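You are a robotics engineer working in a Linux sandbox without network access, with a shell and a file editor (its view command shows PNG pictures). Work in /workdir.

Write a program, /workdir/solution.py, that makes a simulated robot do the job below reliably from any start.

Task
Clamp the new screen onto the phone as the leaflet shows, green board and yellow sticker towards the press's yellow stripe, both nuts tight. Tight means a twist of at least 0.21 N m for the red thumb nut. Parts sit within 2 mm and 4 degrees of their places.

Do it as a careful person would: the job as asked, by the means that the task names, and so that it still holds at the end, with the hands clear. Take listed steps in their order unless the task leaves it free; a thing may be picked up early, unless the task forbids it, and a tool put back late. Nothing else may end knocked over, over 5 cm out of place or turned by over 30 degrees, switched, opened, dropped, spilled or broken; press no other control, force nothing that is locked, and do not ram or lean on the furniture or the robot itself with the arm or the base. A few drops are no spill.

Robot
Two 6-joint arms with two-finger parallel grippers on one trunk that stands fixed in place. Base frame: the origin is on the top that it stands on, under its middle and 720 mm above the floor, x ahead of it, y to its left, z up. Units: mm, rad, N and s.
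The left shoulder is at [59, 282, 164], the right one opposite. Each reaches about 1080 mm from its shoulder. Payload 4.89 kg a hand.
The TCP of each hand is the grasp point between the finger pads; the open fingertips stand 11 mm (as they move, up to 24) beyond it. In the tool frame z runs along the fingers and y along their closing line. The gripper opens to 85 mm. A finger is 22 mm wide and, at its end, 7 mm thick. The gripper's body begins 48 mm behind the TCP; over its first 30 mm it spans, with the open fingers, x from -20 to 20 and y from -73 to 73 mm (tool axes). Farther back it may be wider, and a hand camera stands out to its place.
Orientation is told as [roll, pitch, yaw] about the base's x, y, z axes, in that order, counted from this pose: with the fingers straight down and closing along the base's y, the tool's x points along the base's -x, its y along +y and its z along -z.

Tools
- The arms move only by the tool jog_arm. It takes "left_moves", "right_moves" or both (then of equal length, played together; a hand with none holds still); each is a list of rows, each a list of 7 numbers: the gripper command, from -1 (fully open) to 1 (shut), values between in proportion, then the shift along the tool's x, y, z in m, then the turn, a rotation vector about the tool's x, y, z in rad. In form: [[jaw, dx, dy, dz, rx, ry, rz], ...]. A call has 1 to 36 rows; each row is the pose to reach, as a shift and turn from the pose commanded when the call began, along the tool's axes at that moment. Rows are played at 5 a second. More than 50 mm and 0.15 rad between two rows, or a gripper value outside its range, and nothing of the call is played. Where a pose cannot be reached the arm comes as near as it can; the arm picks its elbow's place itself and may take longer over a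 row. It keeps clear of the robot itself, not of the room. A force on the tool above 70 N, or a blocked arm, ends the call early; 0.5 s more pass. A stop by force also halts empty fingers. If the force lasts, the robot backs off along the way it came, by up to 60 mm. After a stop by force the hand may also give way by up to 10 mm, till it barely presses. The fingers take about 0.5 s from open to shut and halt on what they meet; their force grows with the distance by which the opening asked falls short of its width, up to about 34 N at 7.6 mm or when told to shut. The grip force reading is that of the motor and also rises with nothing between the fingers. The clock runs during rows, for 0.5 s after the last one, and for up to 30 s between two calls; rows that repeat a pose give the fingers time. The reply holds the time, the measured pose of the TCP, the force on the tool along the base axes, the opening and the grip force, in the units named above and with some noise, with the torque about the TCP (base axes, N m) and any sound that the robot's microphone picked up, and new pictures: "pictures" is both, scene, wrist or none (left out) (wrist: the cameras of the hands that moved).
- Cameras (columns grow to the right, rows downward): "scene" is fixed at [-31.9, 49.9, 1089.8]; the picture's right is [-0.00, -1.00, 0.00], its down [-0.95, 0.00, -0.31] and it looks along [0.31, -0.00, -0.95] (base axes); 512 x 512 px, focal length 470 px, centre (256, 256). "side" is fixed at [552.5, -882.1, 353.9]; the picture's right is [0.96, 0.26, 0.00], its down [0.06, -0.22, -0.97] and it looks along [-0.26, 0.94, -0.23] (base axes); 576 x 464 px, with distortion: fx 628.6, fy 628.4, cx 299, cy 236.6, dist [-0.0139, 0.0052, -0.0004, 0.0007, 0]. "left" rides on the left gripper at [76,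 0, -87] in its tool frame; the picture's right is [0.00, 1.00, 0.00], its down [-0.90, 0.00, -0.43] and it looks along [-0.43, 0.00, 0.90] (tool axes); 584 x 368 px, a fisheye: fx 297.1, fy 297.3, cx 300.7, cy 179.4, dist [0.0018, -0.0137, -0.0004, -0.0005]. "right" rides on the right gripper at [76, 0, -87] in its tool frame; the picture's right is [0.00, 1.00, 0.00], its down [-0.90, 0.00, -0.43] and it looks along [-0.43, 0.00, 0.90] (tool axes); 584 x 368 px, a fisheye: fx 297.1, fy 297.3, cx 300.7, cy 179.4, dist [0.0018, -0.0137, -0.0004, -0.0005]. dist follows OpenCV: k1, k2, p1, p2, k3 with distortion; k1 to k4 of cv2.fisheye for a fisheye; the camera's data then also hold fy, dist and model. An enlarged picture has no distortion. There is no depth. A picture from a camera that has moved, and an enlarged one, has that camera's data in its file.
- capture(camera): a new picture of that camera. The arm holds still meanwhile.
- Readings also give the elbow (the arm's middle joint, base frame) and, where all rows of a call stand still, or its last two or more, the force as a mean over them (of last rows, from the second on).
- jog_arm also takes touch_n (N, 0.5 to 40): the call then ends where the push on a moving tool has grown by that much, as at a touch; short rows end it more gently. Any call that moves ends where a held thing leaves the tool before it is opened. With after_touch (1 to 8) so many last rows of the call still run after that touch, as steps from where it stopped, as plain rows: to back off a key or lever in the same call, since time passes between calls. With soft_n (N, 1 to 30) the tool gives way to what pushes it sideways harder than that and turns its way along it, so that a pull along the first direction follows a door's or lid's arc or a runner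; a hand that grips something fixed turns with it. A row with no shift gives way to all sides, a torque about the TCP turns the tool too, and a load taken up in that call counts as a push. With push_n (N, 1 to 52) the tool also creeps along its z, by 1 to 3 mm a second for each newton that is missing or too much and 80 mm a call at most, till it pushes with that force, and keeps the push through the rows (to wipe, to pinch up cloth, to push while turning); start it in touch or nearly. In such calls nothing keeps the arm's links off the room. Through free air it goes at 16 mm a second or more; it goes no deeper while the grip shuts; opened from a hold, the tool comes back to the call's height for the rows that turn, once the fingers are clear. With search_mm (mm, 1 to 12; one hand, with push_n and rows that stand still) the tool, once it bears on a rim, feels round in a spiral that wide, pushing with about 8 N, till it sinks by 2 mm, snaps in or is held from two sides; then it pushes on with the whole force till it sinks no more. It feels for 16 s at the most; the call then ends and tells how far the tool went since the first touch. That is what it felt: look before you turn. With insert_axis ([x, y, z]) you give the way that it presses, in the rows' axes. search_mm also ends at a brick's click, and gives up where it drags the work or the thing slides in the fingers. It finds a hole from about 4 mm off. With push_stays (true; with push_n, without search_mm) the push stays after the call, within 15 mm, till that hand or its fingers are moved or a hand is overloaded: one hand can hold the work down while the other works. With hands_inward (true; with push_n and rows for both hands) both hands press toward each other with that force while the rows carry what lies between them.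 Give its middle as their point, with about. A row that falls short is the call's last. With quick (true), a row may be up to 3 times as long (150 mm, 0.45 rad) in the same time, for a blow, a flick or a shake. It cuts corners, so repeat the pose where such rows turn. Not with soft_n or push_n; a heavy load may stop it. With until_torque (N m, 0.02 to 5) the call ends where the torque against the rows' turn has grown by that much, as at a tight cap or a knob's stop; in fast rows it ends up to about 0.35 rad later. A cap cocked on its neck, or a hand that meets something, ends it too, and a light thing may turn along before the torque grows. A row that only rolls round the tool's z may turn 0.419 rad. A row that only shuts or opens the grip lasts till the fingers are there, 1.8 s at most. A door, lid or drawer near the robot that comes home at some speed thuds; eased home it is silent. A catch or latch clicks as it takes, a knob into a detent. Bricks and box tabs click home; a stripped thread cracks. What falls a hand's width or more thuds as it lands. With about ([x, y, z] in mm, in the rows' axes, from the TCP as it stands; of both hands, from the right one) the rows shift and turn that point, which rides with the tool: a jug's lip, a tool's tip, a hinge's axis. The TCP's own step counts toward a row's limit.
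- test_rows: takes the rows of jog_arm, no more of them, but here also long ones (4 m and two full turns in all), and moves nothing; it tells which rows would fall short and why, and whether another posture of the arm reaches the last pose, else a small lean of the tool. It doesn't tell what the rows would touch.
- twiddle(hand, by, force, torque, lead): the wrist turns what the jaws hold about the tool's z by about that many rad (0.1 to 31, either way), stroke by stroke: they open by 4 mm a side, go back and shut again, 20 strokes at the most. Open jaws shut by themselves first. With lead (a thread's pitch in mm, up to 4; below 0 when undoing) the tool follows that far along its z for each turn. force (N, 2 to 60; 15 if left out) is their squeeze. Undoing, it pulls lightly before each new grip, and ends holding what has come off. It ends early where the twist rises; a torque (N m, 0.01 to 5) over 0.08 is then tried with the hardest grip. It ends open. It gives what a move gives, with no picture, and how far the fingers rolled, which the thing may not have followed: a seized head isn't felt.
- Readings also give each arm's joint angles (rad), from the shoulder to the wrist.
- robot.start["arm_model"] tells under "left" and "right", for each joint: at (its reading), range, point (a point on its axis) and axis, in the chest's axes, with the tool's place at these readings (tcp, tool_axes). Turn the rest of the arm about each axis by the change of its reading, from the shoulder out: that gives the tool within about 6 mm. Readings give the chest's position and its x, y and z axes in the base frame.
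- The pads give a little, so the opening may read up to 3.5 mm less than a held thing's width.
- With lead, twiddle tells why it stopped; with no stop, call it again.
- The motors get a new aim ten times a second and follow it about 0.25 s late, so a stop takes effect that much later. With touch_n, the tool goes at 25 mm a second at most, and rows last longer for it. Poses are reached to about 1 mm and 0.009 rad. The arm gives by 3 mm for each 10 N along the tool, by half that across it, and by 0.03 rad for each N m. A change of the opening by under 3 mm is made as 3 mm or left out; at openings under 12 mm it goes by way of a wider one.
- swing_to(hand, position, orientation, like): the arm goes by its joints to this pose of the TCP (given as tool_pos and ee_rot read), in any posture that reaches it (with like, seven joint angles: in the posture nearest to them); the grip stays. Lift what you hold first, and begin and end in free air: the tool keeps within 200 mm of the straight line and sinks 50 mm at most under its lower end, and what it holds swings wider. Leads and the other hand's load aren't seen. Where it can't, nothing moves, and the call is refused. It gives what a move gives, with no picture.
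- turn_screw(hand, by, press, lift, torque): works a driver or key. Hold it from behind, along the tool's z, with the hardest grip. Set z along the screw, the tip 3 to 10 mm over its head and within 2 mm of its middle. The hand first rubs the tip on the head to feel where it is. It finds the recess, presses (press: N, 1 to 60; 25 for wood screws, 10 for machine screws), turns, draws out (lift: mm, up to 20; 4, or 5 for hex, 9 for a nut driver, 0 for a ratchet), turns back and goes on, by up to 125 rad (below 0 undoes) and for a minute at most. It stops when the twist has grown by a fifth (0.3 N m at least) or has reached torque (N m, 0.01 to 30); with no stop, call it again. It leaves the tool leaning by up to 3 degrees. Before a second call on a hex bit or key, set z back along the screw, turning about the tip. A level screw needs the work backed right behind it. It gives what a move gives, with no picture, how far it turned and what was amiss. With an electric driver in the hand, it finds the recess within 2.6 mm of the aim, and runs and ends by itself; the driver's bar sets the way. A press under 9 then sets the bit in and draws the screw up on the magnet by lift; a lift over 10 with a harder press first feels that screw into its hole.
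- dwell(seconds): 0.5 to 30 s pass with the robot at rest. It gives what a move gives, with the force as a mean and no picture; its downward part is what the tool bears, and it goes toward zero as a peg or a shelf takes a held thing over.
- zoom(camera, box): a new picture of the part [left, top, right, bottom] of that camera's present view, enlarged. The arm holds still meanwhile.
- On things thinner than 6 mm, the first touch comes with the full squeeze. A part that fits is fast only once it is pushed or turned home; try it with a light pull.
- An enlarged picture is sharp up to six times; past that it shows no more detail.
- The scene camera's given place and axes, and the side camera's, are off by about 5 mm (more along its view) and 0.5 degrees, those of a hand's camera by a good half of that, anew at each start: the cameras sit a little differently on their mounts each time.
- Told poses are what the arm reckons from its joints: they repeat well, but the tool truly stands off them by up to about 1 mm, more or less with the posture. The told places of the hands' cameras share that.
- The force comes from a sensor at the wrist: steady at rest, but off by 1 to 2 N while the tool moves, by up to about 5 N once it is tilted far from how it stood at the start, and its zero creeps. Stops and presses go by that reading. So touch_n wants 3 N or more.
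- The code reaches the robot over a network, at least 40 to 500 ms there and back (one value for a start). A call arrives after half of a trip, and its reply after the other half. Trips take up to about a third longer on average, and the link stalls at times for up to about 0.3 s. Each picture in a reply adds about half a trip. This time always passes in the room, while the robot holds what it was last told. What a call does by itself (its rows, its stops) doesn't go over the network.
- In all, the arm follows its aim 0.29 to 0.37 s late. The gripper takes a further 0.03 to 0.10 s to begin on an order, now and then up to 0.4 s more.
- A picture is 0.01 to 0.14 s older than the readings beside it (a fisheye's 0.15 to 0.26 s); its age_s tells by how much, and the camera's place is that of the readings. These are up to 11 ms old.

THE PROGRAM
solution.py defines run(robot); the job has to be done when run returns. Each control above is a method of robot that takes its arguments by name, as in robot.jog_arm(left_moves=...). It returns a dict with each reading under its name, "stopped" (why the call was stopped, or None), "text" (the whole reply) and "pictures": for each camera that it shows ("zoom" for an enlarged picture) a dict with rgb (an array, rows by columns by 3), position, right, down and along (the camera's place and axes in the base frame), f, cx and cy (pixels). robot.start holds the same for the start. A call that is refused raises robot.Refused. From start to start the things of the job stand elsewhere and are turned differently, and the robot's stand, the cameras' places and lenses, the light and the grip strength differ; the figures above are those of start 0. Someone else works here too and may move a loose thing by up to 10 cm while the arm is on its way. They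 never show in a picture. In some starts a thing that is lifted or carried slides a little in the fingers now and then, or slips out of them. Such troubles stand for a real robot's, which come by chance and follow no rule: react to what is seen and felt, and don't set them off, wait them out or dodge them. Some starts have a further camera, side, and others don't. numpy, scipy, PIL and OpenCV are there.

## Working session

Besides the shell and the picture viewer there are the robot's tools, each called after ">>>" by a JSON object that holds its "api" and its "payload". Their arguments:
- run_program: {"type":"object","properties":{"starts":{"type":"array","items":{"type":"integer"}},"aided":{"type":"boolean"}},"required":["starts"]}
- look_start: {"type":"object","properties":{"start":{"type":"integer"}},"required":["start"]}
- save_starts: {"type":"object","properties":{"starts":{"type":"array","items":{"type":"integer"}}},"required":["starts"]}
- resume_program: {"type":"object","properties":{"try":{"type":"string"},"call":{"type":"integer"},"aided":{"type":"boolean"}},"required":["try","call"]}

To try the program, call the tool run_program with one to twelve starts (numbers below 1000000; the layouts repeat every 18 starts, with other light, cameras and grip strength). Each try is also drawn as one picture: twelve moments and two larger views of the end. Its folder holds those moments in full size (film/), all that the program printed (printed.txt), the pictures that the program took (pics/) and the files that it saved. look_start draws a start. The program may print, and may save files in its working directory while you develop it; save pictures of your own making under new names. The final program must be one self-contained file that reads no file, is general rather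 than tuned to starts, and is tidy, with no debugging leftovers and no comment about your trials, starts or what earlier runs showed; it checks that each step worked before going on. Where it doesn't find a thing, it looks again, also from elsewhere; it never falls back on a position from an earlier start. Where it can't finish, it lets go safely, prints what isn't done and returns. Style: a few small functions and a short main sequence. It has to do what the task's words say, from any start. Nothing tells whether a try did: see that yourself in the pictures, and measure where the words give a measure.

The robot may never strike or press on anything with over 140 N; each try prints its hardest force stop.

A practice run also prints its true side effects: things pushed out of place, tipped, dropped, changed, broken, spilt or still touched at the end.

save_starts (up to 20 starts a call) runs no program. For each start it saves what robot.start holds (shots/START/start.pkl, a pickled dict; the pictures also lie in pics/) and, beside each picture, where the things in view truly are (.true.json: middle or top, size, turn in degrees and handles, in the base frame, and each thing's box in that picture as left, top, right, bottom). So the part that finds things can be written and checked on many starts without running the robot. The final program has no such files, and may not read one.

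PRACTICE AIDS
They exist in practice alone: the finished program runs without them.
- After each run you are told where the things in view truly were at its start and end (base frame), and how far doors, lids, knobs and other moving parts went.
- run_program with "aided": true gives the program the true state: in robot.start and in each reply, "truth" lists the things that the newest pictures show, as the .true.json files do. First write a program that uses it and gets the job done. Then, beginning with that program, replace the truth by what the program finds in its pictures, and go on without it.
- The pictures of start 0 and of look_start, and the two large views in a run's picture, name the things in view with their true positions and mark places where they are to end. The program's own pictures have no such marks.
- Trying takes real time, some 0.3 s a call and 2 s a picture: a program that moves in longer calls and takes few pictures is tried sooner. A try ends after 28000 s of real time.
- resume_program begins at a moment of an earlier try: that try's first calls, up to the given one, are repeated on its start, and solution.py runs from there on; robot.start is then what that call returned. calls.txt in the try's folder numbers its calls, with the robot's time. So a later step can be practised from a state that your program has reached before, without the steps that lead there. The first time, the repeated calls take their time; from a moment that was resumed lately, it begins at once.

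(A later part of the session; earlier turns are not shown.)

```bash
cd /workdir && ls runs runs/009_start17 | head -80 && cat runs/009_start17/printed.txt
```

```text
runs:
002_start17
003_start17
004_start17
005_start17
006_start14
009_start17

runs/009_start17:
calls.txt
debug.pkl
film
film.png
pics
printed.txt
solution.py
press [(np.float64(0.6), '[268.00 54.00 0.00 | 0.00 0.00 90.00]'), (np.float64(0.62), '[272.00 62.00 0.00 | 0.00 0.00 90.00]')]
cal left [269.99 62.40 0.00 | -0.10 -0.01 89.92] 0.74 [0.06 -0.69 3.38 | -0.20 0.02 0.01]
cal left [271.05 58.84 0.00 | -0.15 -0.10 89.98] 0.8 [3.84 -2.12 2.74 | -0.35 -0.03 -0.06]
cal left [271.09 58.85 0.00 | -0.14 -0.10 90.03] 0.81 [3.96 -2.33 2.74 | -0.40 -0.05 -0.11]
cal left [271.05 58.97 0.00 | -0.13 -0.13 89.83] 0.82 [4.09 -2.09 2.69 | -0.29 -0.10 0.08]
press [(np.float64(0.4), '[268.00 60.00 0.00 | 0.00 0.00 90.00]'), (np.float64(0.32), '[264.00 -2.00 0.00 | 0.00 0.00 0.00]')]
cal right [272.09 58.49 0.00 | -0.02 0.01 90.38] 0.85 [-0.54 -0.91 7.81 | 0.07 -0.08 -0.03]
cal right [272.16 58.12 0.00 | -0.09 0.03 90.39] 0.84 [-0.64 -0.55 8.00 | 0.08 -0.04 -0.00]
cal right [272.56 58.44 0.00 | -0.12 -0.05 89.79] 0.85 [0.96 -0.56 7.81 | 0.13 -0.37 0.53]
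cal right [272.59 58.39 0.00 | -0.15 -0.07 89.71] 0.81 [1.15 -0.46 7.78 | 0.15 -0.44 0.60]
===== red pad 136.4
sightings red pad [(np.float64(0.26), '[342.00 -416.00 0.00 | 0.00 0.00 80.00]'), (np.float64(0.21), '[418.00 -210.00 0.00 | 0.00 0.00 5.00]'), (np.float64(0.86), '[80.00 166.00 0.00 | 0.00 0.00 90.00]'), (np.float64(0.26), '[344.00 -418.00 0.00 | 0.00 0.00 80.00]'), (np.float64(0.22), '[418.00 -210.00 0.00 | 0.00 0.00 5.00]'), (np.float64(0.21), '[80.00 76.00 0.00 | 0.00 0.00 90.00]'), (np.float64(0.25), '[344.00 -420.00 0.00 | 0.00 0.00 80.00]'), (np.float64(0.55), '[86.00 162.00 0.00 | 0.00 0.00 85.00]')]
hover [80.00 166.00 21.00 | 0.00 0.00 90.00] [('[81.49 163.87 0.59 | 0.05 0.24 87.89]', np.float64(1.0)), ('[84.20 239.14 0.30 | -0.07 0.41 88.00]', np.float64(0.24))]
low [81.25 163.99 0.43 | -0.11 0.15 87.91] 1.0
grip True [-0.31 0.24 -21.57 | -0.11 0.15 -0.21] 56.0 21.1 [ 0.4 -0.6  3.4]
lifted 56.0 [ 0.5  0.  -0.6]
in hand [1.58 -1.34 -24.04 | -0.35 -1.52 -0.70] 0.72 56.0
in hand [1.80 -1.36 -24.32 | -0.39 -1.67 -0.73] 0.66 56.0
before [-0.02 0.79 22.64 | -0.14 -0.22 0.08] [ 0.6 -0.2  0.1]
down False [0.25 -0.55 16.13 | -0.03 -0.16 -0.16] [0.5 1.6 0.6] [0.11 0.06 0.04]
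down False [-0.08 -0.50 15.34 | -0.14 -0.11 -0.15] [1.1 0.2 0.2] [-0.01  0.07 -0.01]
down False [-0.18 -0.35 15.13 | -0.26 0.12 -0.26] [1.2 0.2 0.9] [-0.06  0.01 -0.08]
down False [-0.15 -0.43 14.92 | 0.02 0.29 -0.27] [1.2 0.4 0.6] [-0.02  0.02 -0.01]
press shift [0.08 0.09 0.00 | 0.00 -0.00 -0.00] 0.97
seated [-2.42 0.59 9.80 | -0.12 8.71 -0.01] 0.95
===== phone body 180.4
sightings phone body [(np.float64(0.39), '[318.00 258.00 0.00 | 0.00 0.00 10.00]'), (np.float64(0.22), '[320.00 254.00 0.00 | 0.00 0.00 10.00]'), (np.float64(0.22), '[322.00 256.00 0.00 | 0.00 0.00 10.00]')]
hover [318.00 258.00 21.40 | 0.00 0.00 10.00] [('[315.34 257.30 2.91 | -0.27 -1.57 9.22]', np.float64(0.78))]
low [314.99 257.25 2.06 | 0.02 -1.20 9.20] 0.91
grip True [0.60 0.36 -21.45 | -0.10 -0.23 0.09] 58.1 20.9 [ 0.3  0.2 -0.2]
lifted 58.1 [ 0.8 -0.3 -1.7]
in hand [0.44 -1.14 -22.17 | -0.02 0.27 -0.11] 0.82 58.1
in hand [0.51 -1.12 -22.28 | 0.07 0.18 -0.01] 0.75 58.1
before [-0.43 -0.07 17.92 | 0.20 0.42 -0.11] [0.3 1.8 2.3]
down False [-0.38 -0.07 17.92 | 0.20 0.31 -0.11] [0.9 0.5 0.5] [-0.13  0.09  0.01]
down False [-0.34 -0.07 17.82 | 0.20 0.19 -0.11] [0.9 1.  0.3] [-0.21  0.11  0.01]
down False [-0.34 -0.12 17.72 | 0.31 0.19 -0.11] [0.7 0.5 1. ] [-0.09  0.08  0.  ]
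down False [-0.20 -0.13 17.83 | -0.20 0.08 -0.17] [0.4 0.6 0.7] [-0.09  0.07  0.  ]
press shift [-0.15 0.17 0.00 | 0.00 0.00 0.04] 0.99
seated [-2.86 -0.02 7.47 | -0.48 4.75 -0.94] 0.35
===== screen 267.9
sightings screen [(np.float64(0.85), '[454.00 80.00 0.00 | 0.00 0.00 90.00]'), (np.float64(0.22), '[430.00 -428.00 0.00 | 0.00 0.00 90.00]'), (np.float64(0.21), '[430.00 -432.00 0.00 | 0.00 0.00 90.00]'), (np.float64(0.86), '[456.00 82.00 0.00 | 0.00 0.00 90.00]'), (np.float64(0.77), '[456.00 84.00 0.00 | 0.00 0.00 90.00]')]
hover [456.00 82.00 20.60 | 0.00 0.00 90.00] [('[453.49 80.59 7.35 | -0.11 -0.77 91.52]', np.float64(0.92))]
low [453.25 80.74 7.63 | 0.01 -0.51 91.63] 0.74
grip True [-0.87 0.05 -21.06 | 0.24 0.06 -0.10] 58.1 20.6 [ 0.4  0.  -0.3]
lifted 58.1 [ 0.7  0.2 -1.9]
in hand [-0.57 -1.17 -20.52 | 0.41 0.41 -0.06] 0.84 58.1
in hand [-2.46 -1.18 -19.87 | 0.46 2.19 -0.08] 0.62 58.1
before [-0.65 -0.55 10.05 | -0.09 -0.27 -0.15] [ 0.7 -2.7  2.1]
down False [-0.38 -0.59 7.36 | -0.21 -0.21 -0.10] [ 0.9 -0.3  0.1] [ 0.02 -0.01  0.04]
down False [0.05 -0.66 7.25 | -0.09 -0.27 0.19] [ 1.1 -0.9 -0.1] [0.04 0.01 0.03]
down False [-0.17 -0.70 7.15 | 0.08 -0.21 0.20] [ 1.6 -1.1 -0.1] [-0.04  0.06  0.05]
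down False [-0.29 -0.70 7.07 | -0.21 0.13 0.19] [ 1.2 -0.3  0.1] [-0.04  0.02  0.02]
press shift [-0.27 -0.07 0.00 | 0.00 0.00 0.03] 0.98
seated [-2.66 0.40 4.85 | 0.00 -5.36 0.32] 0.42
===== blue pad 315.4
sightings blue pad [(np.float64(0.76), '[226.00 -152.00 0.00 | 0.00 0.00 0.00]'), (np.float64(0.98), '[216.00 -152.00 0.00 | 0.00 0.00 0.00]'), (np.float64(0.52), '[264.00 -154.00 0.00 | 0.00 0.00 0.00]'), (np.float64(0.93), '[218.00 -154.00 0.00 | 0.00 0.00 0.00]'), (np.float64(0.21), '[128.00 -154.00 0.00 | 0.00 0.00 0.00]')]
hover [216.00 -152.00 21.00 | 0.00 0.00 0.00] [('[217.99 -154.33 0.38 | -0.26 0.44 -0.25]', np.float64(1.0))]
low [217.99 -154.33 0.38 | -0.26 0.44 -0.25] 0.0
hover [218.15 -154.24 21.38 | -0.26 0.44 -0.25] [('[266.49 -123.91 0.85 | -0.01 0.61 -0.54]', np.float64(0.97)), ('[189.84 -123.09 0.79 | 0.03 -0.51 -0.65]', np.float64(0.25)), ('[344.69 -124.72 0.90 | 0.12 0.34 -0.50]', np.float64(0.22))]
hover [266.71 -123.91 21.85 | -0.01 0.61 -0.54] [('[265.98 -123.50 0.58 | -0.13 0.30 -0.61]', np.float64(1.0)), ('[341.02 -124.34 0.65 | 0.03 0.01 -0.72]', np.float64(0.24))]
low [266.32 -123.22 0.51 | -0.15 0.08 -0.59] 1.0
grip True [-0.52 0.11 -21.49 | -0.03 0.19 0.21] 56.0 20.4 [-0.2 -0.4  3.3]
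lifted 56.0 [ 0.5  0.4 -1.1]
in hand [-0.07 -1.31 -24.01 | -0.31 -1.62 -0.75] 0.73 56.0
in hand [0.04 -1.34 -24.08 | -0.37 -2.46 -0.81] 0.7 56.0
before [0.37 -0.47 6.12 | -0.02 -0.61 -0.00] [-0.4 -1.9  4.5]
down False [0.62 -0.06 3.63 | -0.02 -0.27 -0.12] [0.6 0.6 0.9] [-0.05  0.08  0.  ]
down False [0.35 0.01 3.83 | -0.08 -0.10 0.17] [0.8 1.3 0.7] [-0.09  0.05  0.  ]
down False [-0.07 0.13 4.14 | -0.03 0.19 0.17] [0.9 0.8 1.1] [ 0.04  0.08 -0.03]
down False [0.20 -0.07 3.83 | -0.03 0.02 0.17] [1.  1.4 0.1] [-0.08  0.11 -0.02]
press shift [-0.19 0.01 -0.00 | 0.00 -0.00 -0.00] 0.98
seated [-1.33 1.28 6.64 | -0.06 -4.80 0.64] 1.0
===== pressure bar 401.2
sightings pressure bar [(np.float64(0.92), '[370.00 -38.00 0.00 | 0.00 0.00 85.00]'), (np.float64(0.23), '[382.00 104.00 0.00 | 0.00 0.00 85.00]'), (np.float64(0.23), '[364.00 -180.00 0.00 | 0.00 0.00 90.00]'), (np.float64(0.94), '[372.00 -38.00 0.00 | 0.00 0.00 85.00]'), (np.float64(0.23), '[366.00 -180.00 0.00 | 0.00 0.00 90.00]'), (np.float64(0.21), '[364.00 104.00 0.00 | 0.00 0.00 100.00]'), (np.float64(0.91), '[372.00 -40.00 0.00 | 0.00 0.00 85.00]'), (np.float64(0.23), '[366.00 -182.00 0.00 | 0.00 0.00 90.00]'), (np.float64(0.22), '[384.00 102.00 0.00 | 0.00 0.00 85.00]'), (np.float64(0.89), '[374.00 -38.00 0.00 | 0.00 0.00 85.00]'), (np.float64(0.22), '[386.00 104.00 0.00 | 0.00 0.00 85.00]'), (np.float64(0.21), '[342.00 -176.00 0.00 | 0.00 0.00 70.00]')]
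hover [372.00 -38.00 23.17 | 0.00 0.00 85.00] [('[373.01 -39.37 -0.15 | -0.03 -0.23 85.14]', np.float64(0.85)), ('[385.12 104.66 -0.29 | 0.02 -0.00 85.27]', np.float64(0.2))]
low [372.97 -38.91 -0.25 | -0.11 -0.23 85.15] 0.99
grip True [0.90 -0.68 -23.95 | -0.11 -0.12 0.24] 50.0 20.4 [-0.6 -0.2  0.7]
lifted 50.0 [ 0.7  0.3 -3.1]
in hand [2.22 -1.01 -23.94 | -0.15 0.11 -0.13] 0.95 50.0
in hand [2.22 -0.99 -24.10 | -0.17 0.03 -0.14] 0.97 50.0
before [0.45 0.05 37.80 | 0.09 -0.19 0.16] [ 0.2  0.  -2.3]
down False [0.49 -0.10 32.60 | -0.02 -0.07 -0.07] [ 0.9  0.7 -2.5] [-0.04  0.02 -0.01]
down False [0.84 -0.64 30.30 | -0.14 0.04 -0.07] [ 0.6  1.  -2.9] [0.   0.08 0.  ]
down False [0.84 -0.33 26.70 | -0.14 0.04 -0.07] [ 0.3  0.6 -3.1] [0.02 0.05 0.  ]
down False [0.93 -0.52 23.40 | -0.14 0.04 -0.07] [ 1.   0.8 -2.9] [0.07 0.08 0.06]
press shift [-0.24 0.14 -0.00 | 0.00 0.00 -0.00] 0.86
seated [0.52 0.61 5.33 | 0.18 -5.74 -0.06] 0.91
===== collar 435.0
sightings collar [(np.float64(0.96), '[174.00 -232.00 0.00 | 0.00 0.00 0.00]'), (np.float64(0.51), '[544.00 -426.00 0.00 | 0.00 0.00 0.00]'), (np.float64(0.51), '[268.00 232.00 0.00 | 0.00 0.00 0.00]'), (np.float64(0.49), '[262.00 268.00 0.00 | 0.00 0.00 0.00]'), (np.float64(0.96), '[174.00 -234.00 0.00 | 0.00 0.00 0.00]'), (np.float64(0.95), '[124.00 44.00 0.00 | 0.00 0.00 0.00]'), (np.float64(0.47), '[270.00 230.00 0.00 | 0.00 0.00 0.00]'), (np.float64(0.44), '[-46.00 384.00 0.00 | 0.00 0.00 0.00]'), (np.float64(0.49), '[548.00 -386.00 0.00 | 0.00 0.00 0.00]'), (np.float64(0.45), '[270.00 228.00 0.00 | 0.00 0.00 0.00]'), (np.float64(0.44), '[264.00 266.00 0.00 | 0.00 0.00 0.00]'), (np.float64(0.41), '[548.00 -434.00 0.00 | 0.00 0.00 0.00]'), (np.float64(0.99), '[176.00 -234.00 0.00 | 0.00 0.00 0.00]'), (np.float64(0.98), '[126.00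 42.00 0.00 | 0.00 0.00 0.00]'), (np.float64(0.43), '[272.00 230.00 0.00 | 0.00 0.00 0.00]'), (np.float64(0.39), '[266.00 268.00 0.00 | 0.00 0.00 0.00]')]
hover [176.00 -234.00 26.30 | 0.00 0.00 -75.00] [('[174.20 -234.27 -0.24 | -0.26 -0.08 -1.80]', np.float64(1.0))]
low [174.59 -234.30 0.38 | -0.45 -0.22 0.87] 1.0
grip True [0.14 0.42 -26.53 | -0.06 -0.12 75.12] 20.3 20.9 [ 0.8 -0.1 -0.8]
lifted 20.3 [ 0.2  0.7 -0.9]
in hand [-1.50 -1.03 -26.92 | 0.38 0.03 0.00] 0.68 20.3
in hand [-1.33 -1.07 -27.07 | 0.34 -0.97 -0.01] 0.75 20.3
before [-0.15 -0.15 27.87 | 0.09 -0.01 -0.01] [ 0.4  0.6 -1. ]
down False [-0.69 0.04 23.28 | 0.09 0.11 -0.01] [ 0.7  0.7 -0.7] [0.04 0.14 0.02]
down False [-0.83 -0.17 19.37 | 0.09 -0.01 -0.01] [ 0.   0.9 -0.4] [ 0.02  0.05 -0.01]
down False [-0.88 -0.58 14.09 | 0.09 0.34 -0.02] [0.6 1.1 0.2] [-0.09  0.04  0.  ]
down False [-0.73 -0.48 14.07 | 0.09 -0.18 -0.01] [0.7 1.1 0.5] [-0.09  0.06  0.  ]
press shift [0.05 0.04 -0.00 | 0.00 0.00 -0.00] 0.66
seated [-0.09 0.28 14.31 | -0.00 0.00 -0.07] 1.0
===== collar 504.1
sightings collar [(np.float64(0.96), '[174.00 -232.00 0.00 | 0.00 0.00 0.00]'), (np.float64(0.51), '[544.00 -426.00 0.00 | 0.00 0.00 0.00]'), (np.float64(0.51), '[268.00 232.00 0.00 | 0.00 0.00 0.00]'), (np.float64(0.49), '[262.00 268.00 0.00 | 0.00 0.00 0.00]'), (np.float64(0.96), '[174.00 -234.00 0.00 | 0.00 0.00 0.00]'), (np.float64(0.95), '[124.00 44.00 0.00 | 0.00 0.00 0.00]'), (np.float64(0.47), '[270.00 230.00 0.00 | 0.00 0.00 0.00]'), (np.float64(0.44), '[-46.00 384.00 0.00 | 0.00 0.00 0.00]'), (np.float64(0.49), '[548.00 -386.00 0.00 | 0.00 0.00 0.00]'), (np.float64(0.45), '[270.00 228.00 0.00 | 0.00 0.00 0.00]'), (np.float64(0.44), '[264.00 266.00 0.00 | 0.00 0.00 0.00]'), (np.float64(0.41), '[548.00 -434.00 0.00 | 0.00 0.00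 0.00]'), (np.float64(0.99), '[176.00 -234.00 0.00 | 0.00 0.00 0.00]'), (np.float64(0.98), '[126.00 42.00 0.00 | 0.00 0.00 0.00]'), (np.float64(0.43), '[272.00 230.00 0.00 | 0.00 0.00 0.00]'), (np.float64(0.39), '[266.00 268.00 0.00 | 0.00 0.00 0.00]')]
hover [126.00 42.00 26.30 | 0.00 0.00 -105.00] [('[123.07 42.40 0.04 | 0.02 -0.13 -0.03]', np.float64(1.0)), ('[231.72 -28.20 18.23 | -0.58 0.11 1.06]', np.float64(0.18))]
low [123.38 42.60 0.38 | -0.26 -0.19 -1.26] 0.99
grip True [-0.46 -0.54 -26.42 | 0.13 -0.23 105.31] 22.0 20.2 [ 0.6  0.4 -0.4]
lifted 22.0 [ 0.3  0.3 -0.4]
in hand [-1.69 -1.19 -27.07 | 0.38 0.59 0.00] 0.71 22.0
in hand [-1.11 -1.18 -27.47 | 0.38 -0.62 -0.00] 0.83 22.0
before [-0.04 0.27 27.74 | 0.13 -0.06 -0.01] [ 0.2  0.5 -0.2]
down False [0.07 0.15 22.64 | 0.13 -0.06 -0.01] [-0.8  0.8 -0.6] [-0.06 -0.03  0.02]
down False [-0.81 -0.37 12.14 | 0.13 0.17 -0.01] [ 0.3  1.  -0.6] [-0.08  0.07  0.01]
down False [-0.50 -0.31 8.14 | 0.07 0.17 -0.01] [-0.5  0.7 -0.5] [-0.01 -0.02  0.01]
down False [-0.40 -0.32 1.44 | -0.33 -0.23 -0.01] [-0.2  1.8 -0.9] [-0.06 -0.01  0.01]
press shift [0.08 0.32 -0.00 | -0.00 0.00 -0.02] 0.65
seated [-0.52 -0.05 -2.00 | 0.53 3.40 0.00] 0.68
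===== thumb nut 538.3
sightings thumb nut [(np.float64(0.89), '[366.00 -198.00 0.00 | 0.00 0.00 0.00]'), (np.float64(0.86), '[462.00 -204.00 0.00 | 0.00 0.00 0.00]'), (np.float64(0.39), '[346.00 -424.00 0.00 | 0.00 0.00 0.00]'), (np.float64(0.87), '[368.00 -198.00 0.00 | 0.00 0.00 0.00]'), (np.float64(0.86), '[464.00 -204.00 0.00 | 0.00 0.00 0.00]'), (np.float64(0.39), '[348.00 -426.00 0.00 | 0.00 0.00 0.00]'), (np.float64(0.31), '[334.00 -400.00 0.00 | 0.00 0.00 0.00]'), (np.float64(0.91), '[464.00 -208.00 0.00 | 0.00 0.00 0.00]'), (np.float64(0.89), '[368.00 -202.00 0.00 | 0.00 0.00 0.00]'), (np.float64(0.39), '[348.00 -430.00 0.00 | 0.00 0.00 0.00]'), (np.float64(0.53), '[366.00 -202.00 0.00 | 0.00 0.00 0.00]'), (np.float64(0.48), '[106.00 206.00 0.00 | 0.00 0.00 0.00]'), (np.float64(0.29), '[70.00 108.00 0.00 | 0.00 0.00 0.00]'), (np.float64(0.28), '[104.00 106.00 0.00 | 0.00 0.00 0.00]')]
hover [464.00 -208.00 27.10 | 0.00 0.00 15.00] [('[467.53 -207.39 0.14 | 0.12 -4.41 2.03]', np.float64(0.6)), ('[368.93 -201.39 0.61 | -0.02 0.05 -1.01]', np.float64(0.69))]
low [467.55 -207.01 0.24 | 0.72 -3.77 -1.57] 0.6
grip True [-0.09 -0.25 -26.82 | 0.07 0.22 -15.16] 28.0 20.9 [0.2 0.4 0.8]
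lifted 28.0 [ 0.4 -0.2 -0.1]
in hand [1.49 -0.98 -28.29 | -0.29 2.00 -0.01] 0.48 28.0
in hand [1.76 -1.04 -28.62 | -0.64 1.98 -0.01] 0.47 28.0
before [0.39 -0.43 19.45 | -0.26 -0.01 -0.10] [0.1 0.4 0.8]
down False [0.29 -0.42 13.85 | -0.26 -0.01 -0.10] [0.4 0.2 1.3] [0.03 0.05 0.  ]
strokes: 7 [0.29 2.74 19.15 | -1.75 4.06 170.54] [0.3 0.1 0. ] [ 0.    0.04 -0.01]
time: 660.3
left_tool_pos: [-134.6, 685.6, 371.3]
left_ee_rot: [-0.004, 0.0, 2.634]
left_contact_force: [0.4, 0.8, -1.5]
left_mean force: [0.57, 0.67, -1.08]
left_torque: [-0.1, 0.07, -0.01]
left_gripper_width: 33.9
left_grip_force: 0.0
left_joint angles: [-2.625, -0.452, 0.0, 1.852, 1.398, 1.567, 0.007]
left_elbow: [224.9, 334.1, 545.9]
right_tool_pos: [271.7, 145.0, 106.9]
right_ee_rot: [-0.017, 0.038, -1.74]
right_contact_force: [0.3, 0.1, 0.0]
right_mean force: [0.19, 0.23, 0.13]
right_torque: [0.0, 0.04, -0.01]
right_gripper_width: 42.0
right_grip_force: 0.1
right_joint angles: [0.976, 0.367, 0.0, 1.785, 2.178, 1.539, 2.716]
right_elbow: [138.8, -290.0, 561.1]
chest position: [0.0, -0.2, 163.8]
chest axes: [[1.0, 0.0, 0.0], [0.0, 1.0, 0.0], [0.0, 0.0, 1.0]]
fingers rolled: 19.024
strokes: 7
stopped: the grip shut on nothing [3.86 -0.48 23.34 | 0.30 0.01 -9.48] [0.1 0.2 0.8] [-0.01  0.03  0.  ]
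stopped: the jaws are shut, and hold nothing [3.86 -0.48 23.34 | 0.30 0.01 -9.48] [0.3 0.  0.9] [0.   0.05 0.  ]
stopped: the jaws are shut, and hold nothing [3.86 -0.48 23.34 | 0.30 0.01 -9.48] [0.1 0.2 0.7] [0.01 0.03 0.  ]
stopped: the jaws are shut, and hold nothing [3.86 -0.48 23.34 | 0.30 0.01 -9.48] [0.3 0.  0.9] [0.   0.05 0.  ]
stopped: the jaws are shut, and hold nothing [3.86 -0.48 23.34 | 0.30 0.01 -9.48] [0.3 0.1 0.8] [0.   0.04 0.  ]
press shift [-0.04 0.17 0.00 | 0.00 0.00 0.01] 0.69
seated [0.19 -2.98 -1.79 | 0.49 5.67 -0.06] 0.15
===== thumb nut 703.8
sightings thumb nut [(np.float64(0.89), '[366.00 -198.00 0.00 | 0.00 0.00 0.00]'), (np.float64(0.86), '[462.00 -204.00 0.00 | 0.00 0.00 0.00]'), (np.float64(0.39), '[346.00 -424.00 0.00 | 0.00 0.00 0.00]'), (np.float64(0.87), '[368.00 -198.00 0.00 | 0.00 0.00 0.00]'), (np.float64(0.86), '[464.00 -204.00 0.00 | 0.00 0.00 0.00]'), (np.float64(0.39), '[348.00 -426.00 0.00 | 0.00 0.00 0.00]'), (np.float64(0.31), '[334.00 -400.00 0.00 | 0.00 0.00 0.00]'), (np.float64(0.91), '[464.00 -208.00 0.00 | 0.00 0.00 0.00]'), (np.float64(0.89), '[368.00 -202.00 0.00 | 0.00 0.00 0.00]'), (np.float64(0.39), '[348.00 -430.00 0.00 | 0.00 0.00 0.00]'), (np.float64(0.53), '[366.00 -202.00 0.00 | 0.00 0.00 0.00]'), (np.float64(0.48), '[106.00 206.00 0.00 | 0.00 0.00 0.00]'), (np.float64(0.29), '[70.00 108.00 0.00 | 0.00 0.00 0.00]'), (np.float64(0.28), '[104.00 106.00 0.00 | 0.00 0.00 0.00]')]
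hover [368.00 -202.00 27.10 | 0.00 0.00 45.00] [('[370.52 -198.58 0.14 | 17.60 -1.26 -7.97]', np.float64(0.67)), ('[408.88 -352.65 0.01 | -0.44 25.30 6.50]', np.float64(0.11))]
low [368.82 -202.22 0.41 | 0.88 -0.60 -8.65] 0.61
grip True [-0.20 0.41 -26.80 | -0.14 0.22 -44.86] 29.7 21.1 [ 0.3 -0.1  0.8]
lifted 29.7 [ 0.6  0.3 -0.4]
in hand [2.57 -1.17 -27.54 | -0.68 -0.25 0.01] 0.7 29.7
in hand [2.94 -1.26 -27.86 | -1.20 -0.60 0.01] 0.7 29.7
before [0.29 0.43 19.20 | -0.14 -0.02 0.02] [0.3 0.2 0.4]
down False [0.44 0.24 14.31 | -0.14 -0.13 0.02] [0.7 0.6 1.5] [-0.06  0.07  0.01]
stopped: the grip shut on nothing [-0.53 -0.09 12.49 | -0.40 0.32 -20.03] [0.3 0.4 0.3] [-0.04  0.03  0.  ]
time: 750.0
left_tool_pos: [-134.6, 685.6, 371.3]
left_ee_rot: [-0.004, 0.0, 2.634]
left_contact_force: [0.5, 0.5, -0.8]
left_mean force: [0.49, 0.85, -1.05]
left_torque: [-0.06, 0.08, -0.02]
left_gripper_width: 33.9
left_grip_force: 0.0
left_joint angles: [-2.625, -0.452, 0.0, 1.852, 1.398, 1.567, 0.007]
left_elbow: [224.9, 334.1, 545.9]
right_tool_pos: [270.3, -30.3, 99.3]
right_ee_rot: [0.012, 0.014, 1.216]
right_contact_force: [0.3, 0.4, 0.3]
right_mean force: [0.24, 0.12, 0.53]
right_torque: [-0.04, 0.03, 0.0]
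right_gripper_width: 0.0
right_grip_force: 16.5
right_joint angles: [0.766, 0.049, 0.0, 2.199, 2.229, 1.566, -0.45]
right_elbow: [70.0, -401.2, 589.0]
chest position: [0.0, -0.2, 163.8]
chest axes: [[1.0, 0.0, 0.0], [0.0, 1.0, 0.0], [0.0, 0.0, 1.0]]
fingers rolled: 3.491
strokes: 2
stopped: the grip shut on nothing
stopped: the jaws are shut, and hold nothing [-0.53 -0.09 12.49 | -0.40 0.32 -20.03] [0.1 0.5 0.4] [-0.05  0.01  0.  ]
stopped: the jaws are shut, and hold nothing [-0.53 -0.09 12.49 | -0.40 0.32 -20.03] [0.4 0.  0.4] [ 0.03  0.06 -0.01]
stopped: the jaws are shut, and hold nothing [-0.53 -0.09 12.49 | -0.40 0.32 -20.03] [0.3 0.2 0.2] [-0.01  0.03 -0.02]
stopped: the jaws are shut, and hold nothing [-0.53 -0.09 12.49 | -0.40 0.32 -20.03] [0.4 0.4 0.2] [-0.04  0.06 -0.01]
stopped: the jaws are shut, and hold nothing [-0.53 -0.09 12.49 | -0.40 0.32 -20.03] [0.4 0.  0.3] [ 0.03  0.05 -0.01]
press shift [-0.26 0.09 0.00 | 0.00 0.00 0.01] 0.68
seated [0.02 0.19 -3.28 | -0.12 -0.02 -0.05] 0.19
```

```bash
cd /workdir && ls runs/009_start17/pics | grep png | tr '\n' ' ' && cat mont.py && cat geo.py && cat m2.py && sed -n 1,400p runs/009_start17/calls.txt | grep -n -i "zoom" | cut -c1-120
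```

```text
000_left.png 000_right.png 000_scene.png 000_side.png 008_left.png 012_left.png 015_zoom.png 018_zoom.png 021_zoom.png 024_zoom.png 039_right.png 043_right.png 049_zoom.png 051_zoom.png 054_zoom.png 056_zoom.png 062_right.png 064_zoom.png 071_zoom.png 074_zoom.png 083_zoom.png 095_left.png 097_zoom.png 106_zoom.png 108_zoom.png 117_zoom.png 121_left.png 123_zoom.png 130_zoom.png 132_zoom.png 140_zoom.png 153_right.png 155_zoom.png 159_right.png 162_right.png 164_zoom.png 171_zoom.png 173_zoom.png 182_zoom.png 185_right.png 187_zoom.png 193_zoom.png 196_zoom.png 204_zoom.png 215_left.png 217_zoom.png 224_zoom.png 226_zoom.png 235_zoom.png 238_left.png 240_zoom.png 246_zoom.png 249_zoom.png 257_zoom.png 267_right.png 269_zoom.png 276_zoom.png 278_zoom.png 291_zoom.png 294_right.png 296_zoom.png 302_zoom.png 304_zoom.png 316_zoom.png import sys,glob
from PIL import Image
def mont(fs,out,cols=3,scale=1.0):
    ims=[Image.open(f).convert('RGB') if isinstance(f,str) else Image.fromarray(f) for f in fs]
    ims=[i.resize((int(i.width*scale),int(i.height*scale)),Image.LANCZOS) if scale!=1 else i for i in ims]
    w=max(i.width for i in ims);h=max(i.height for i in ims)
    M=Image.new('RGB',(w*min(cols,len(ims)),h*((len(ims)+cols-1)//cols)))
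    for k,i in enumerate(ims): M.paste(i,(w*(k%cols),h*(k//cols)))
    M.save(out)
if __name__=='__main__':
    mont(sys.argv[4:],sys.argv[1],int(sys.argv[2]),float(sys.argv[3]))
import numpy as np, pickle, cv2
from scipy.spatial.transform import Rotation as Rot
from scipy.optimize import least_squares
from scipy.ndimage import map_coordinates, gaussian_filter
from mont import mont
def se3(x):
    T=np.eye(4); T[:3,:3]=Rot.from_rotvec(x[3:6]).as_matrix(); T[:3,3]=x[:3]; return T
def camT(p):
    T=np.eye(4); T[:3,:3]=Rot.from_matrix(np.array([p['right'],p['down'],p['along']]).T).as_matrix(); T[:3,3]=p['position']; return T
OFF=0.5
def proj(p,T,P):
    c=P@T[:3,:3].T+T[:3,3]
    return c[:,:2]/c[:,2:]*p['f']+[p['cx']-OFF,p['cy']-OFF]
def box(x0,x1,y0,y1,z0,z1): return np.array([[x,y,z] for x in(x0,x1) for y in (y0,y1) for z in {0:(z0,z1),1:(z0,)}[int(z0 is z1)]],float)
def rrect(l,w,r,zs,c=(0,0),n=5):
    P=[]
    for k,(sx,sy) in enumerate([(1,1),(-1,1),(-1,-1),(1,-1)]):
        for a in np.linspace(0,np.pi/2,n)+k*np.pi/2:
            P.append([c[0]+sx*(l/2-r)+r*np.cos(a),c[1]+sy*(w/2-r)+r*np.sin(a)])
    return np.array([[*p,z] for z in zs for p in P])
def disc(r,zs,c=(0,0),n=32): return np.array([[c[0]+r*np.cos(a),c[1]+r*np.sin(a),z] for z in zs for a in np.arange(n)*2*np.pi/n])
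FE={'dark':[-.33,-.33,-.33],'light':[.33,.33,.33],'yellow':[.5,.5,-1],'red':[1,-1,0],'blue':[-1,0,1],'green':[-1,1,0],'any':None}
def samples(p,T,solids,reach,step=2.0):
    out=[]; rgb=p.setdefault('sm',gaussian_filter(p['rgb'].astype(np.float32),(1,1,0)))
    us=[proj(p,T,V).astype(np.float32) for V,_ in solids]; hs=[cv2.convexHull(u,returnPoints=False)[:,0] for u in us]
    for k,(V,fe) in enumerate(solids):
        if fe is None: continue
        h=hs[k]; I=[];J=[];W=[]
        for i,j in zip(h,np.roll(h,-1)):
            n=max(1,int(np.linalg.norm(V[i]-V[j])/step))
            for t in (np.arange(n)+.5)/n: I.append(i);J.append(j);W.append(t)
        I,J,W=np.array(I),np.array(J),np.array(W)[:,None]
        P=V[I]*(1-W)+V[J]*W; u=proj(p,T,P); d=us[k][J]-us[k][I]; n=np.c_[d[:,1],-d[:,0]]; n/=np.linalg.norm(n,axis=1)[:,None]+1e-9
        depth=(P@T[2,:3]+T[2,3]); sc=p['f']/np.median(depth)
        s=np.arange(-int(reach*sc)-3,int(reach*sc)+4)
        q=u[:,None]+n[:,None]*s[None,:,None]
        pr=np.stack([map_coordinates(rgb[...,c],[q[...,1],q[...,0]],order=1,cval=np.nan) for c in range(3)],-1)
        g=(pr[:,:-2]-pr[:,2:])/2; g=g@FE[fe] if FE[fe] else np.linalg.norm(g,axis=2)/1.7
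        ok=~np.isnan(g).any(1); g=np.nan_to_num(g); m=g.argmax(1); ok&=(m>0)&(m<g.shape[1]-1); m=m.clip(1,g.shape[1]-2); r=np.arange(len(m))
        a,b,c=g[r,m-1],g[r,m],g[r,m+1]; off=s[1:-1][m]+.5*(a-c)/np.minimum(a-2*b+c,-1e-6); ok&=b>3
        for k2,(V2,fe2) in enumerate(solids):
            if k2!=k and (fe2 is None or fe2=='dark'):
                ok&=np.array([cv2.pointPolygonTest(us[k2][hs[k2]],tuple(map(float,x)),True)<-1.0*sc for x in u])
        out.append((k,I[ok],J[ok],W[ok],(u+n*off[:,None])[ok],n[ok],sc))
    return out
def fit(views,model,x0,sig,reaches=(5,3,1.5,1),verbose=True):
    x=np.array(x0,float); sig=np.array(sig,float)
    for reach in reaches:
        sol,Ts=model(x); S=[samples(p,T,sol,reach) for p,T in zip(views,Ts)]
        def res(x):
            sol,Ts=model(x); R=[]
            for p,T,ss in zip(views,Ts,S):
                for k,I,J,W,u,n,sc in ss:
                    V=sol[k][0]; R.append(((proj(p,T,V[I]*(1-W)+V[J]*W)-u)*n).sum(1)/sc)
            return np.r_[np.concatenate(R),0.1*(x-x0)/sig]
        o=least_squares(res,x,loss='cauchy',f_scale=reach/6,x_scale=sig,max_nfev=15); x=o.x
        if verbose: print(reach,len(o.fun),'med',np.median(abs(o.fun)).round(3))
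    return x,S
def draw(p,T,sol,ss=(),k=1):
    im=cv2.resize(p['rgb'],None,fx=k,fy=k,interpolation=cv2.INTER_CUBIC).copy()
    for V,_ in sol:
        u=(proj(p,T,V).astype(np.float32)+.5)*k-.5; cv2.polylines(im,[(cv2.convexHull(u)*16).astype(np.int32)],True,(255,0,255),1,cv2.LINE_AA,4)
    return im
from geo import *
import geo,sys
geo.OFF=float(sys.argv[1])
log=pickle.load(open('runs/004_start17/log.pkl','rb'))
views=[z for l in log[:8] for z in l['zs']]
nb=len(views); views+=log[10]['zs']
G=dict(zp=14,L=213.3,W=91.3,a=64.6,b=29.6,t=4,la=47.6,lb=12.6,zb=34,ch=1.5,s=86,s0=93,s1=105,sw=40,zs=74,rs=2.8,R=4,bx=373,by=-37,ba=-95,h=86,rh=4.8,bl=202,bw=50,zbar=10)
names=list(G)
P0=se3([272,60,0,0,0,np.pi/2])
def press(g):
    zp=g['zp']
    sol=[(rrect(g['L'],g['W'],5,[zp-0.3]),'light'),(box(g['s0'],g['s1'],-g['sw'],g['sw'],zp,zp),'yellow')]
    a,b,t,zb,ch=g['a'],g['b'],g['t'],g['zb'],g['ch']
    for sx in(1,-1):
        for sy in (1,-1):
            A=np.r_[box(a,a+t,g['lb'],b+t,zp,zb-ch),box(a+ch,a+t,g['lb'],b+t,zb,zb)]*[sx,sy,1]
            B=np.r_[box(g['la'],a+t,b,b+t,zp,zb-ch),box(g['la'],a+t,b+ch,b+t,zb,zb)]*[sx,sy,1]
            sol+=[(A,'dark'),(B,'dark')]
        sol.append((disc(g['R'],[zp,g['zs']-1.5],(sx*g['s'],0)),'any'))
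        sol.append((disc(g['rs'],[g['zs']],(sx*g['s'],0)),'any'))
    B=np.linalg.inv(P0)@se3([g['bx'],g['by'],0,0,0,np.radians(g['ba'])])
    z=g['zbar']
    for V,f in [(box(-g['bl']/2,g['bl']/2,-g['bw']/2,g['bw']/2,z,z),'red'),(disc(g['rh'],[z],(g['h'],0)),'dark'),(disc(g['rh'],[z],(-g['h'],0)),'dark')]:
        sol.append((V@B[:3,:3].T+B[:3,3],f))
    return sol
def model(x):
    g=dict(zip(names,x[12:])); P=P0@se3(x[:6]); D=se3(x[6:12])
    return press(g),[np.linalg.inv(camT(p)@D)@P for p in views]
x0=np.r_[pickle.load(open('m1.pkl','rb'))[:12],list(G.values())]; x0[8]+=1
sig=np.r_[5,5,.001,.003,.003,.05,3,3,3,.01,.01,.01,[2.]*len(G)]; sig[-1]=.001
x,S=fit(views,model,x0,sig,(3,1.5,1,.6,.6))
print(x[:12].round(4)); print({n:round(float(v),2) for n,v in zip(names,x[12:])})
sol,Ts=model(x)
mont([draw(views[i],Ts[i],sol) for i in (0,1,17,12,14,18)],'v/a.png',3,0.9)
for p,T,ss in zip(views,Ts,S):
    r=np.concatenate([((proj(p,T,sol[k][0][I]*(1-W)+sol[k][0][J]*W)-u)*n).sum(1)/sc for k,I,J,W,u,n,sc in ss]); print(round(float(np.median(abs(r))),3),end=' ')
10:10 37.3 s zoom
12:12 43.6 s zoom
14:14 49.4 s zoom
16:16 54.9 s zoom
32:32 120.3 s zoom
34:34 125.8 s zoom
36:36 131.2 s zoom
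38:38 136.6 s zoom
44:44 152.8 s zoom
50:50 164.6 s zoom
52:52 167.6 s zoom
60:60 180.6 s zoom
71:71 237.3 s zoom
78:78 253.0 s zoom
80:80 256.3 s zoom
88:88 268.3 s zoom
93:93 289.0 s zoom
99:99 299.9 s zoom
101:101 303.2 s zoom
109:109 315.7 s zoom
121:121 362.5 s zoom
130:130 373.1 s zoom
136:136 386.2 s zoom
138:138 389.2 s zoom
146:146 401.4 s zoom
151:151 409.3 s zoom
157:157 419.9 s zoom
159:159 422.1 s zoom
167:167 435.3 s zoom
178:178 473.7 s zoom
185:185 488.8 s zoom
187:187 491.0 s zoom
195:195 504.4 s zoom
200:200 510.1 s zoom
206:206 520.7 s zoom
208:208 522.8 s zoom
216:216 538.5 s zoom
227:227 577.3 s zoom
233:233 590.0 s zoom
235:235 592.3 s zoom
246:246 704.0 s zoom
251:251 710.8 s zoom
257:257 722.3 s zoom
259:259 724.5 s zoom
270:270 767.4 s zoom
```

```bash
cd /workdir && python3 -c "
import json
d=json.load(open('shots/17/pics/000_scene.true.json')) if False else None
import glob
f=sorted(glob.glob('shots/17/**/*.true.json',recursive=True)); print(f)
d=json.load(open(f[-2] if len(f)>1 else f[0])); print(json.dumps(d)[:3500])
"
```

```text
['shots/17/pics/000_left.true.json', 'shots/17/pics/000_right.true.json', 'shots/17/pics/000_scene.true.json', 'shots/17/pics/000_side.true.json']
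{"time_s": 0.0, "things": [{"name": "red press pad", "centre": [81.0, 165.0, 3.0], "size": [128.0, 58.0, 6.0], "yaw": 88.0, "tilt": 0, "foot_top_z": [0.0, 6.0], "box": [97, 419, 188, 469]}, {"name": "white phone body", "centre": [320.0, 259.0, 4.0], "size": [128.0, 58.0, 8.0], "yaw": -171.0, "tilt": 0, "foot_top_z": [0.0, 8.0], "box": [92, 257, 129, 331]}, {"name": "new phone screen", "centre": [454.0, 82.0, 10.0], "size": [128.0, 58.0, 4.0], "yaw": -88.0, "tilt": 0, "foot_top_z": [8.0, 12.0], "box": [187, 213, 263, 246]}, {"name": "blue press pad", "centre": [218.0, -153.0, 3.0], "size": [128.0, 58.0, 6.0], "yaw": 0.0, "tilt": 0, "foot_top_z": [0.0, 6.0], "box": [337, 335, 376, 417]}, {"name": "gold pressure bar", "centre": [373.0, -37.0, 5.0], "size": [202.0, 50.0, 10.0], "yaw": -95.0, "tilt": 0, "foot_top_z": [0.0, 10.0], "box": [229, 256, 353, 303]}, {"name": "white collar", "centre": [176.0, -234.0, 5.0], "size": [22.0, 22.0, 9.0], "yaw": 42.0, "tilt": 0, "foot_top_z": [0.0, 9.0], "box": [402, 398, 417, 413]}, {"name": "white collar", "centre": [124.0, 43.0, 5.0], "size": [22.0, 22.0, 9.0], "yaw": -21.0, "tilt": 0, "foot_top_z": [0.0, 9.0], "box": [220, 415, 234, 430]}, {"name": "red thumb nut", "centre": [467.0, -206.0, 8.0], "size": [30.0, 30.0, 15.0], "yaw": -51.0, "tilt": 0, "foot_top_z": [0.0, 15.0], "box": [383, 228, 402, 246]}, {"name": "red thumb nut", "centre": [369.0, -200.0, 8.0], "size": [30.0, 30.0, 15.0], "yaw": 36.0, "tilt": 0, "foot_top_z": [0.0, 15.0], "box": [379, 279, 399, 298]}, {"name": "small white monitor", "centre": [505.0, -385.0, 43.0], "size": [110.0, 14.0, 78.0], "yaw": -90.0, "tilt": 0, "foot_top_z": [4.0, 82.0], "box": [463, 199, 512, 229]}, {"name": "black thumb nut", "centre": [423.0, -280.0, 8.0], "size": [26.0, 26.0, 15.0], "yaw": -90.0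, "tilt": 0, "foot_top_z": [0.0, 15.0], "box": [428, 255, 445, 271]}, {"name": "screen press leaflet", "centre": [623.0, -11.0, 133.0], "size": [420.0, 193.0, 265.0], "yaw": -91.0, "tilt": 0, "foot_top_z": [0.0, 265.0], "box": [162, 17, 431, 211]}, {"name": "short orange spacer", "centre": [430.0, -357.0, 10.0], "size": [30.0, 30.0, 20.0], "yaw": -90.0, "tilt": 0, "foot_top_z": [0.0, 20.0], "box": [471, 252, 493, 274]}, {"name": "black thumb nut", "centre": [365.0, -280.0, 8.0], "size": [26.0, 26.0, 15.0], "yaw": -90.0, "tilt": 0, "foot_top_z": [0.0, 15.0], "box": [429, 286, 446, 303]}, {"name": "monitor rest", "centre": [505.0, -385.0, 9.0], "size": [80.0, 44.0, 18.0], "yaw": -90.0, "tilt": 0, "foot_top_z": [0.0, 18.0], "box": [471, 226, 512, 241]}, {"name": "long black spacer", "centre": [430.0, -425.0, 28.0], "size": [30.0, 30.0, 55.0], "yaw": -90.0, "tilt": 0, "foot_top_z": [0.0, 55.0]}]}
```

```bash
cd /workdir && P=runs/009_start17/pics; python3 mont.py v/a.png 4 0.8 $P/064_zoom.png $P/071_zoom.png $P/074_zoom.png $P/083_zoom.png $P/097_zoom.png $P/106_zoom.png $P/108_zoom.png $P/117_zoom.png $P/123_zoom.png $P/130_zoom.png $P/132_zoom.png $P/140_zoom.png
```

```text
(no output)
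```

View /workdir/v/a.png

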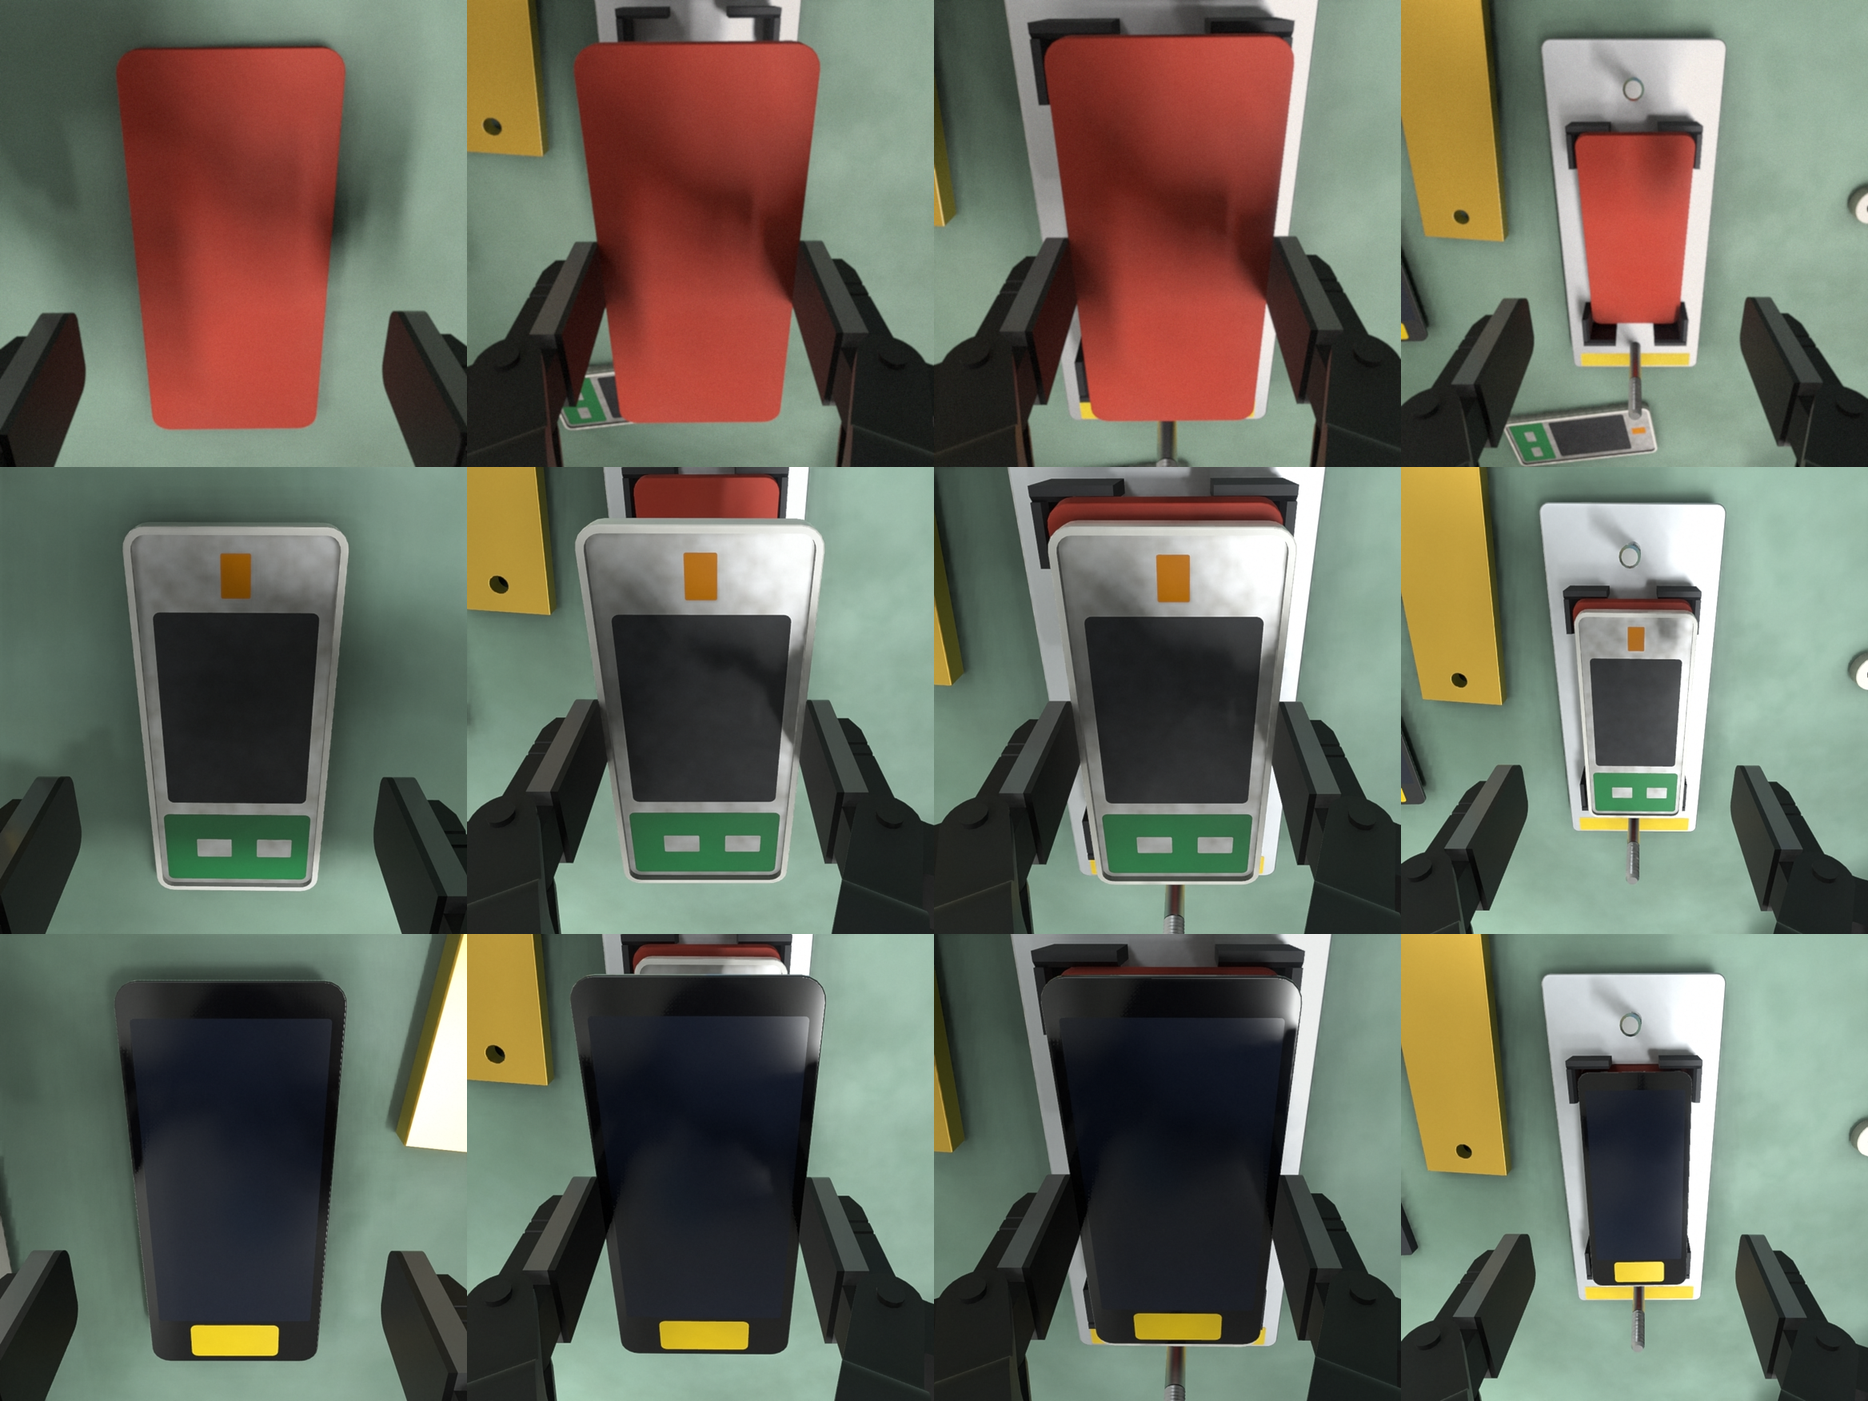

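```bash
cd /workdir && P=runs/009_start17/pics; python3 mont.py v/a.png 4 0.8 $P/187_zoom.png $P/193_zoom.png $P/196_zoom.png $P/204_zoom.png $P/240_zoom.png $P/246_zoom.png $P/249_zoom.png $P/257_zoom.png $P/296_zoom.png $P/302_zoom.png $P/304_zoom.png $P/316_zoom.png; cat $P/304_zoom.json; cat $P/294_right.json
```

```text
{"position": [271.0, -107.9, 195.3], "right": [-1.0, 0.0046, 0.0079], "down": [0.0075, 0.9018, 0.4322], "along": [-0.0052, 0.4322, -0.9018], "f": 1384.7, "cx": 298.0, "cy": -12.8, "age_s": 0.245}{"position": [313.2, -257.3, 221.6], "right": [-0.7063, 0.7079, 0.001], "down": [0.64, 0.6381, 0.428], "along": [0.3024, 0.3029, -0.9038], "f": 297.1, "cx": 300.7, "cy": 179.4, "fy": 297.3, "dist": [0.0018, -0.0137, -0.0004, -0.0005], "model": "fisheye", "age_s": 0.238}
```

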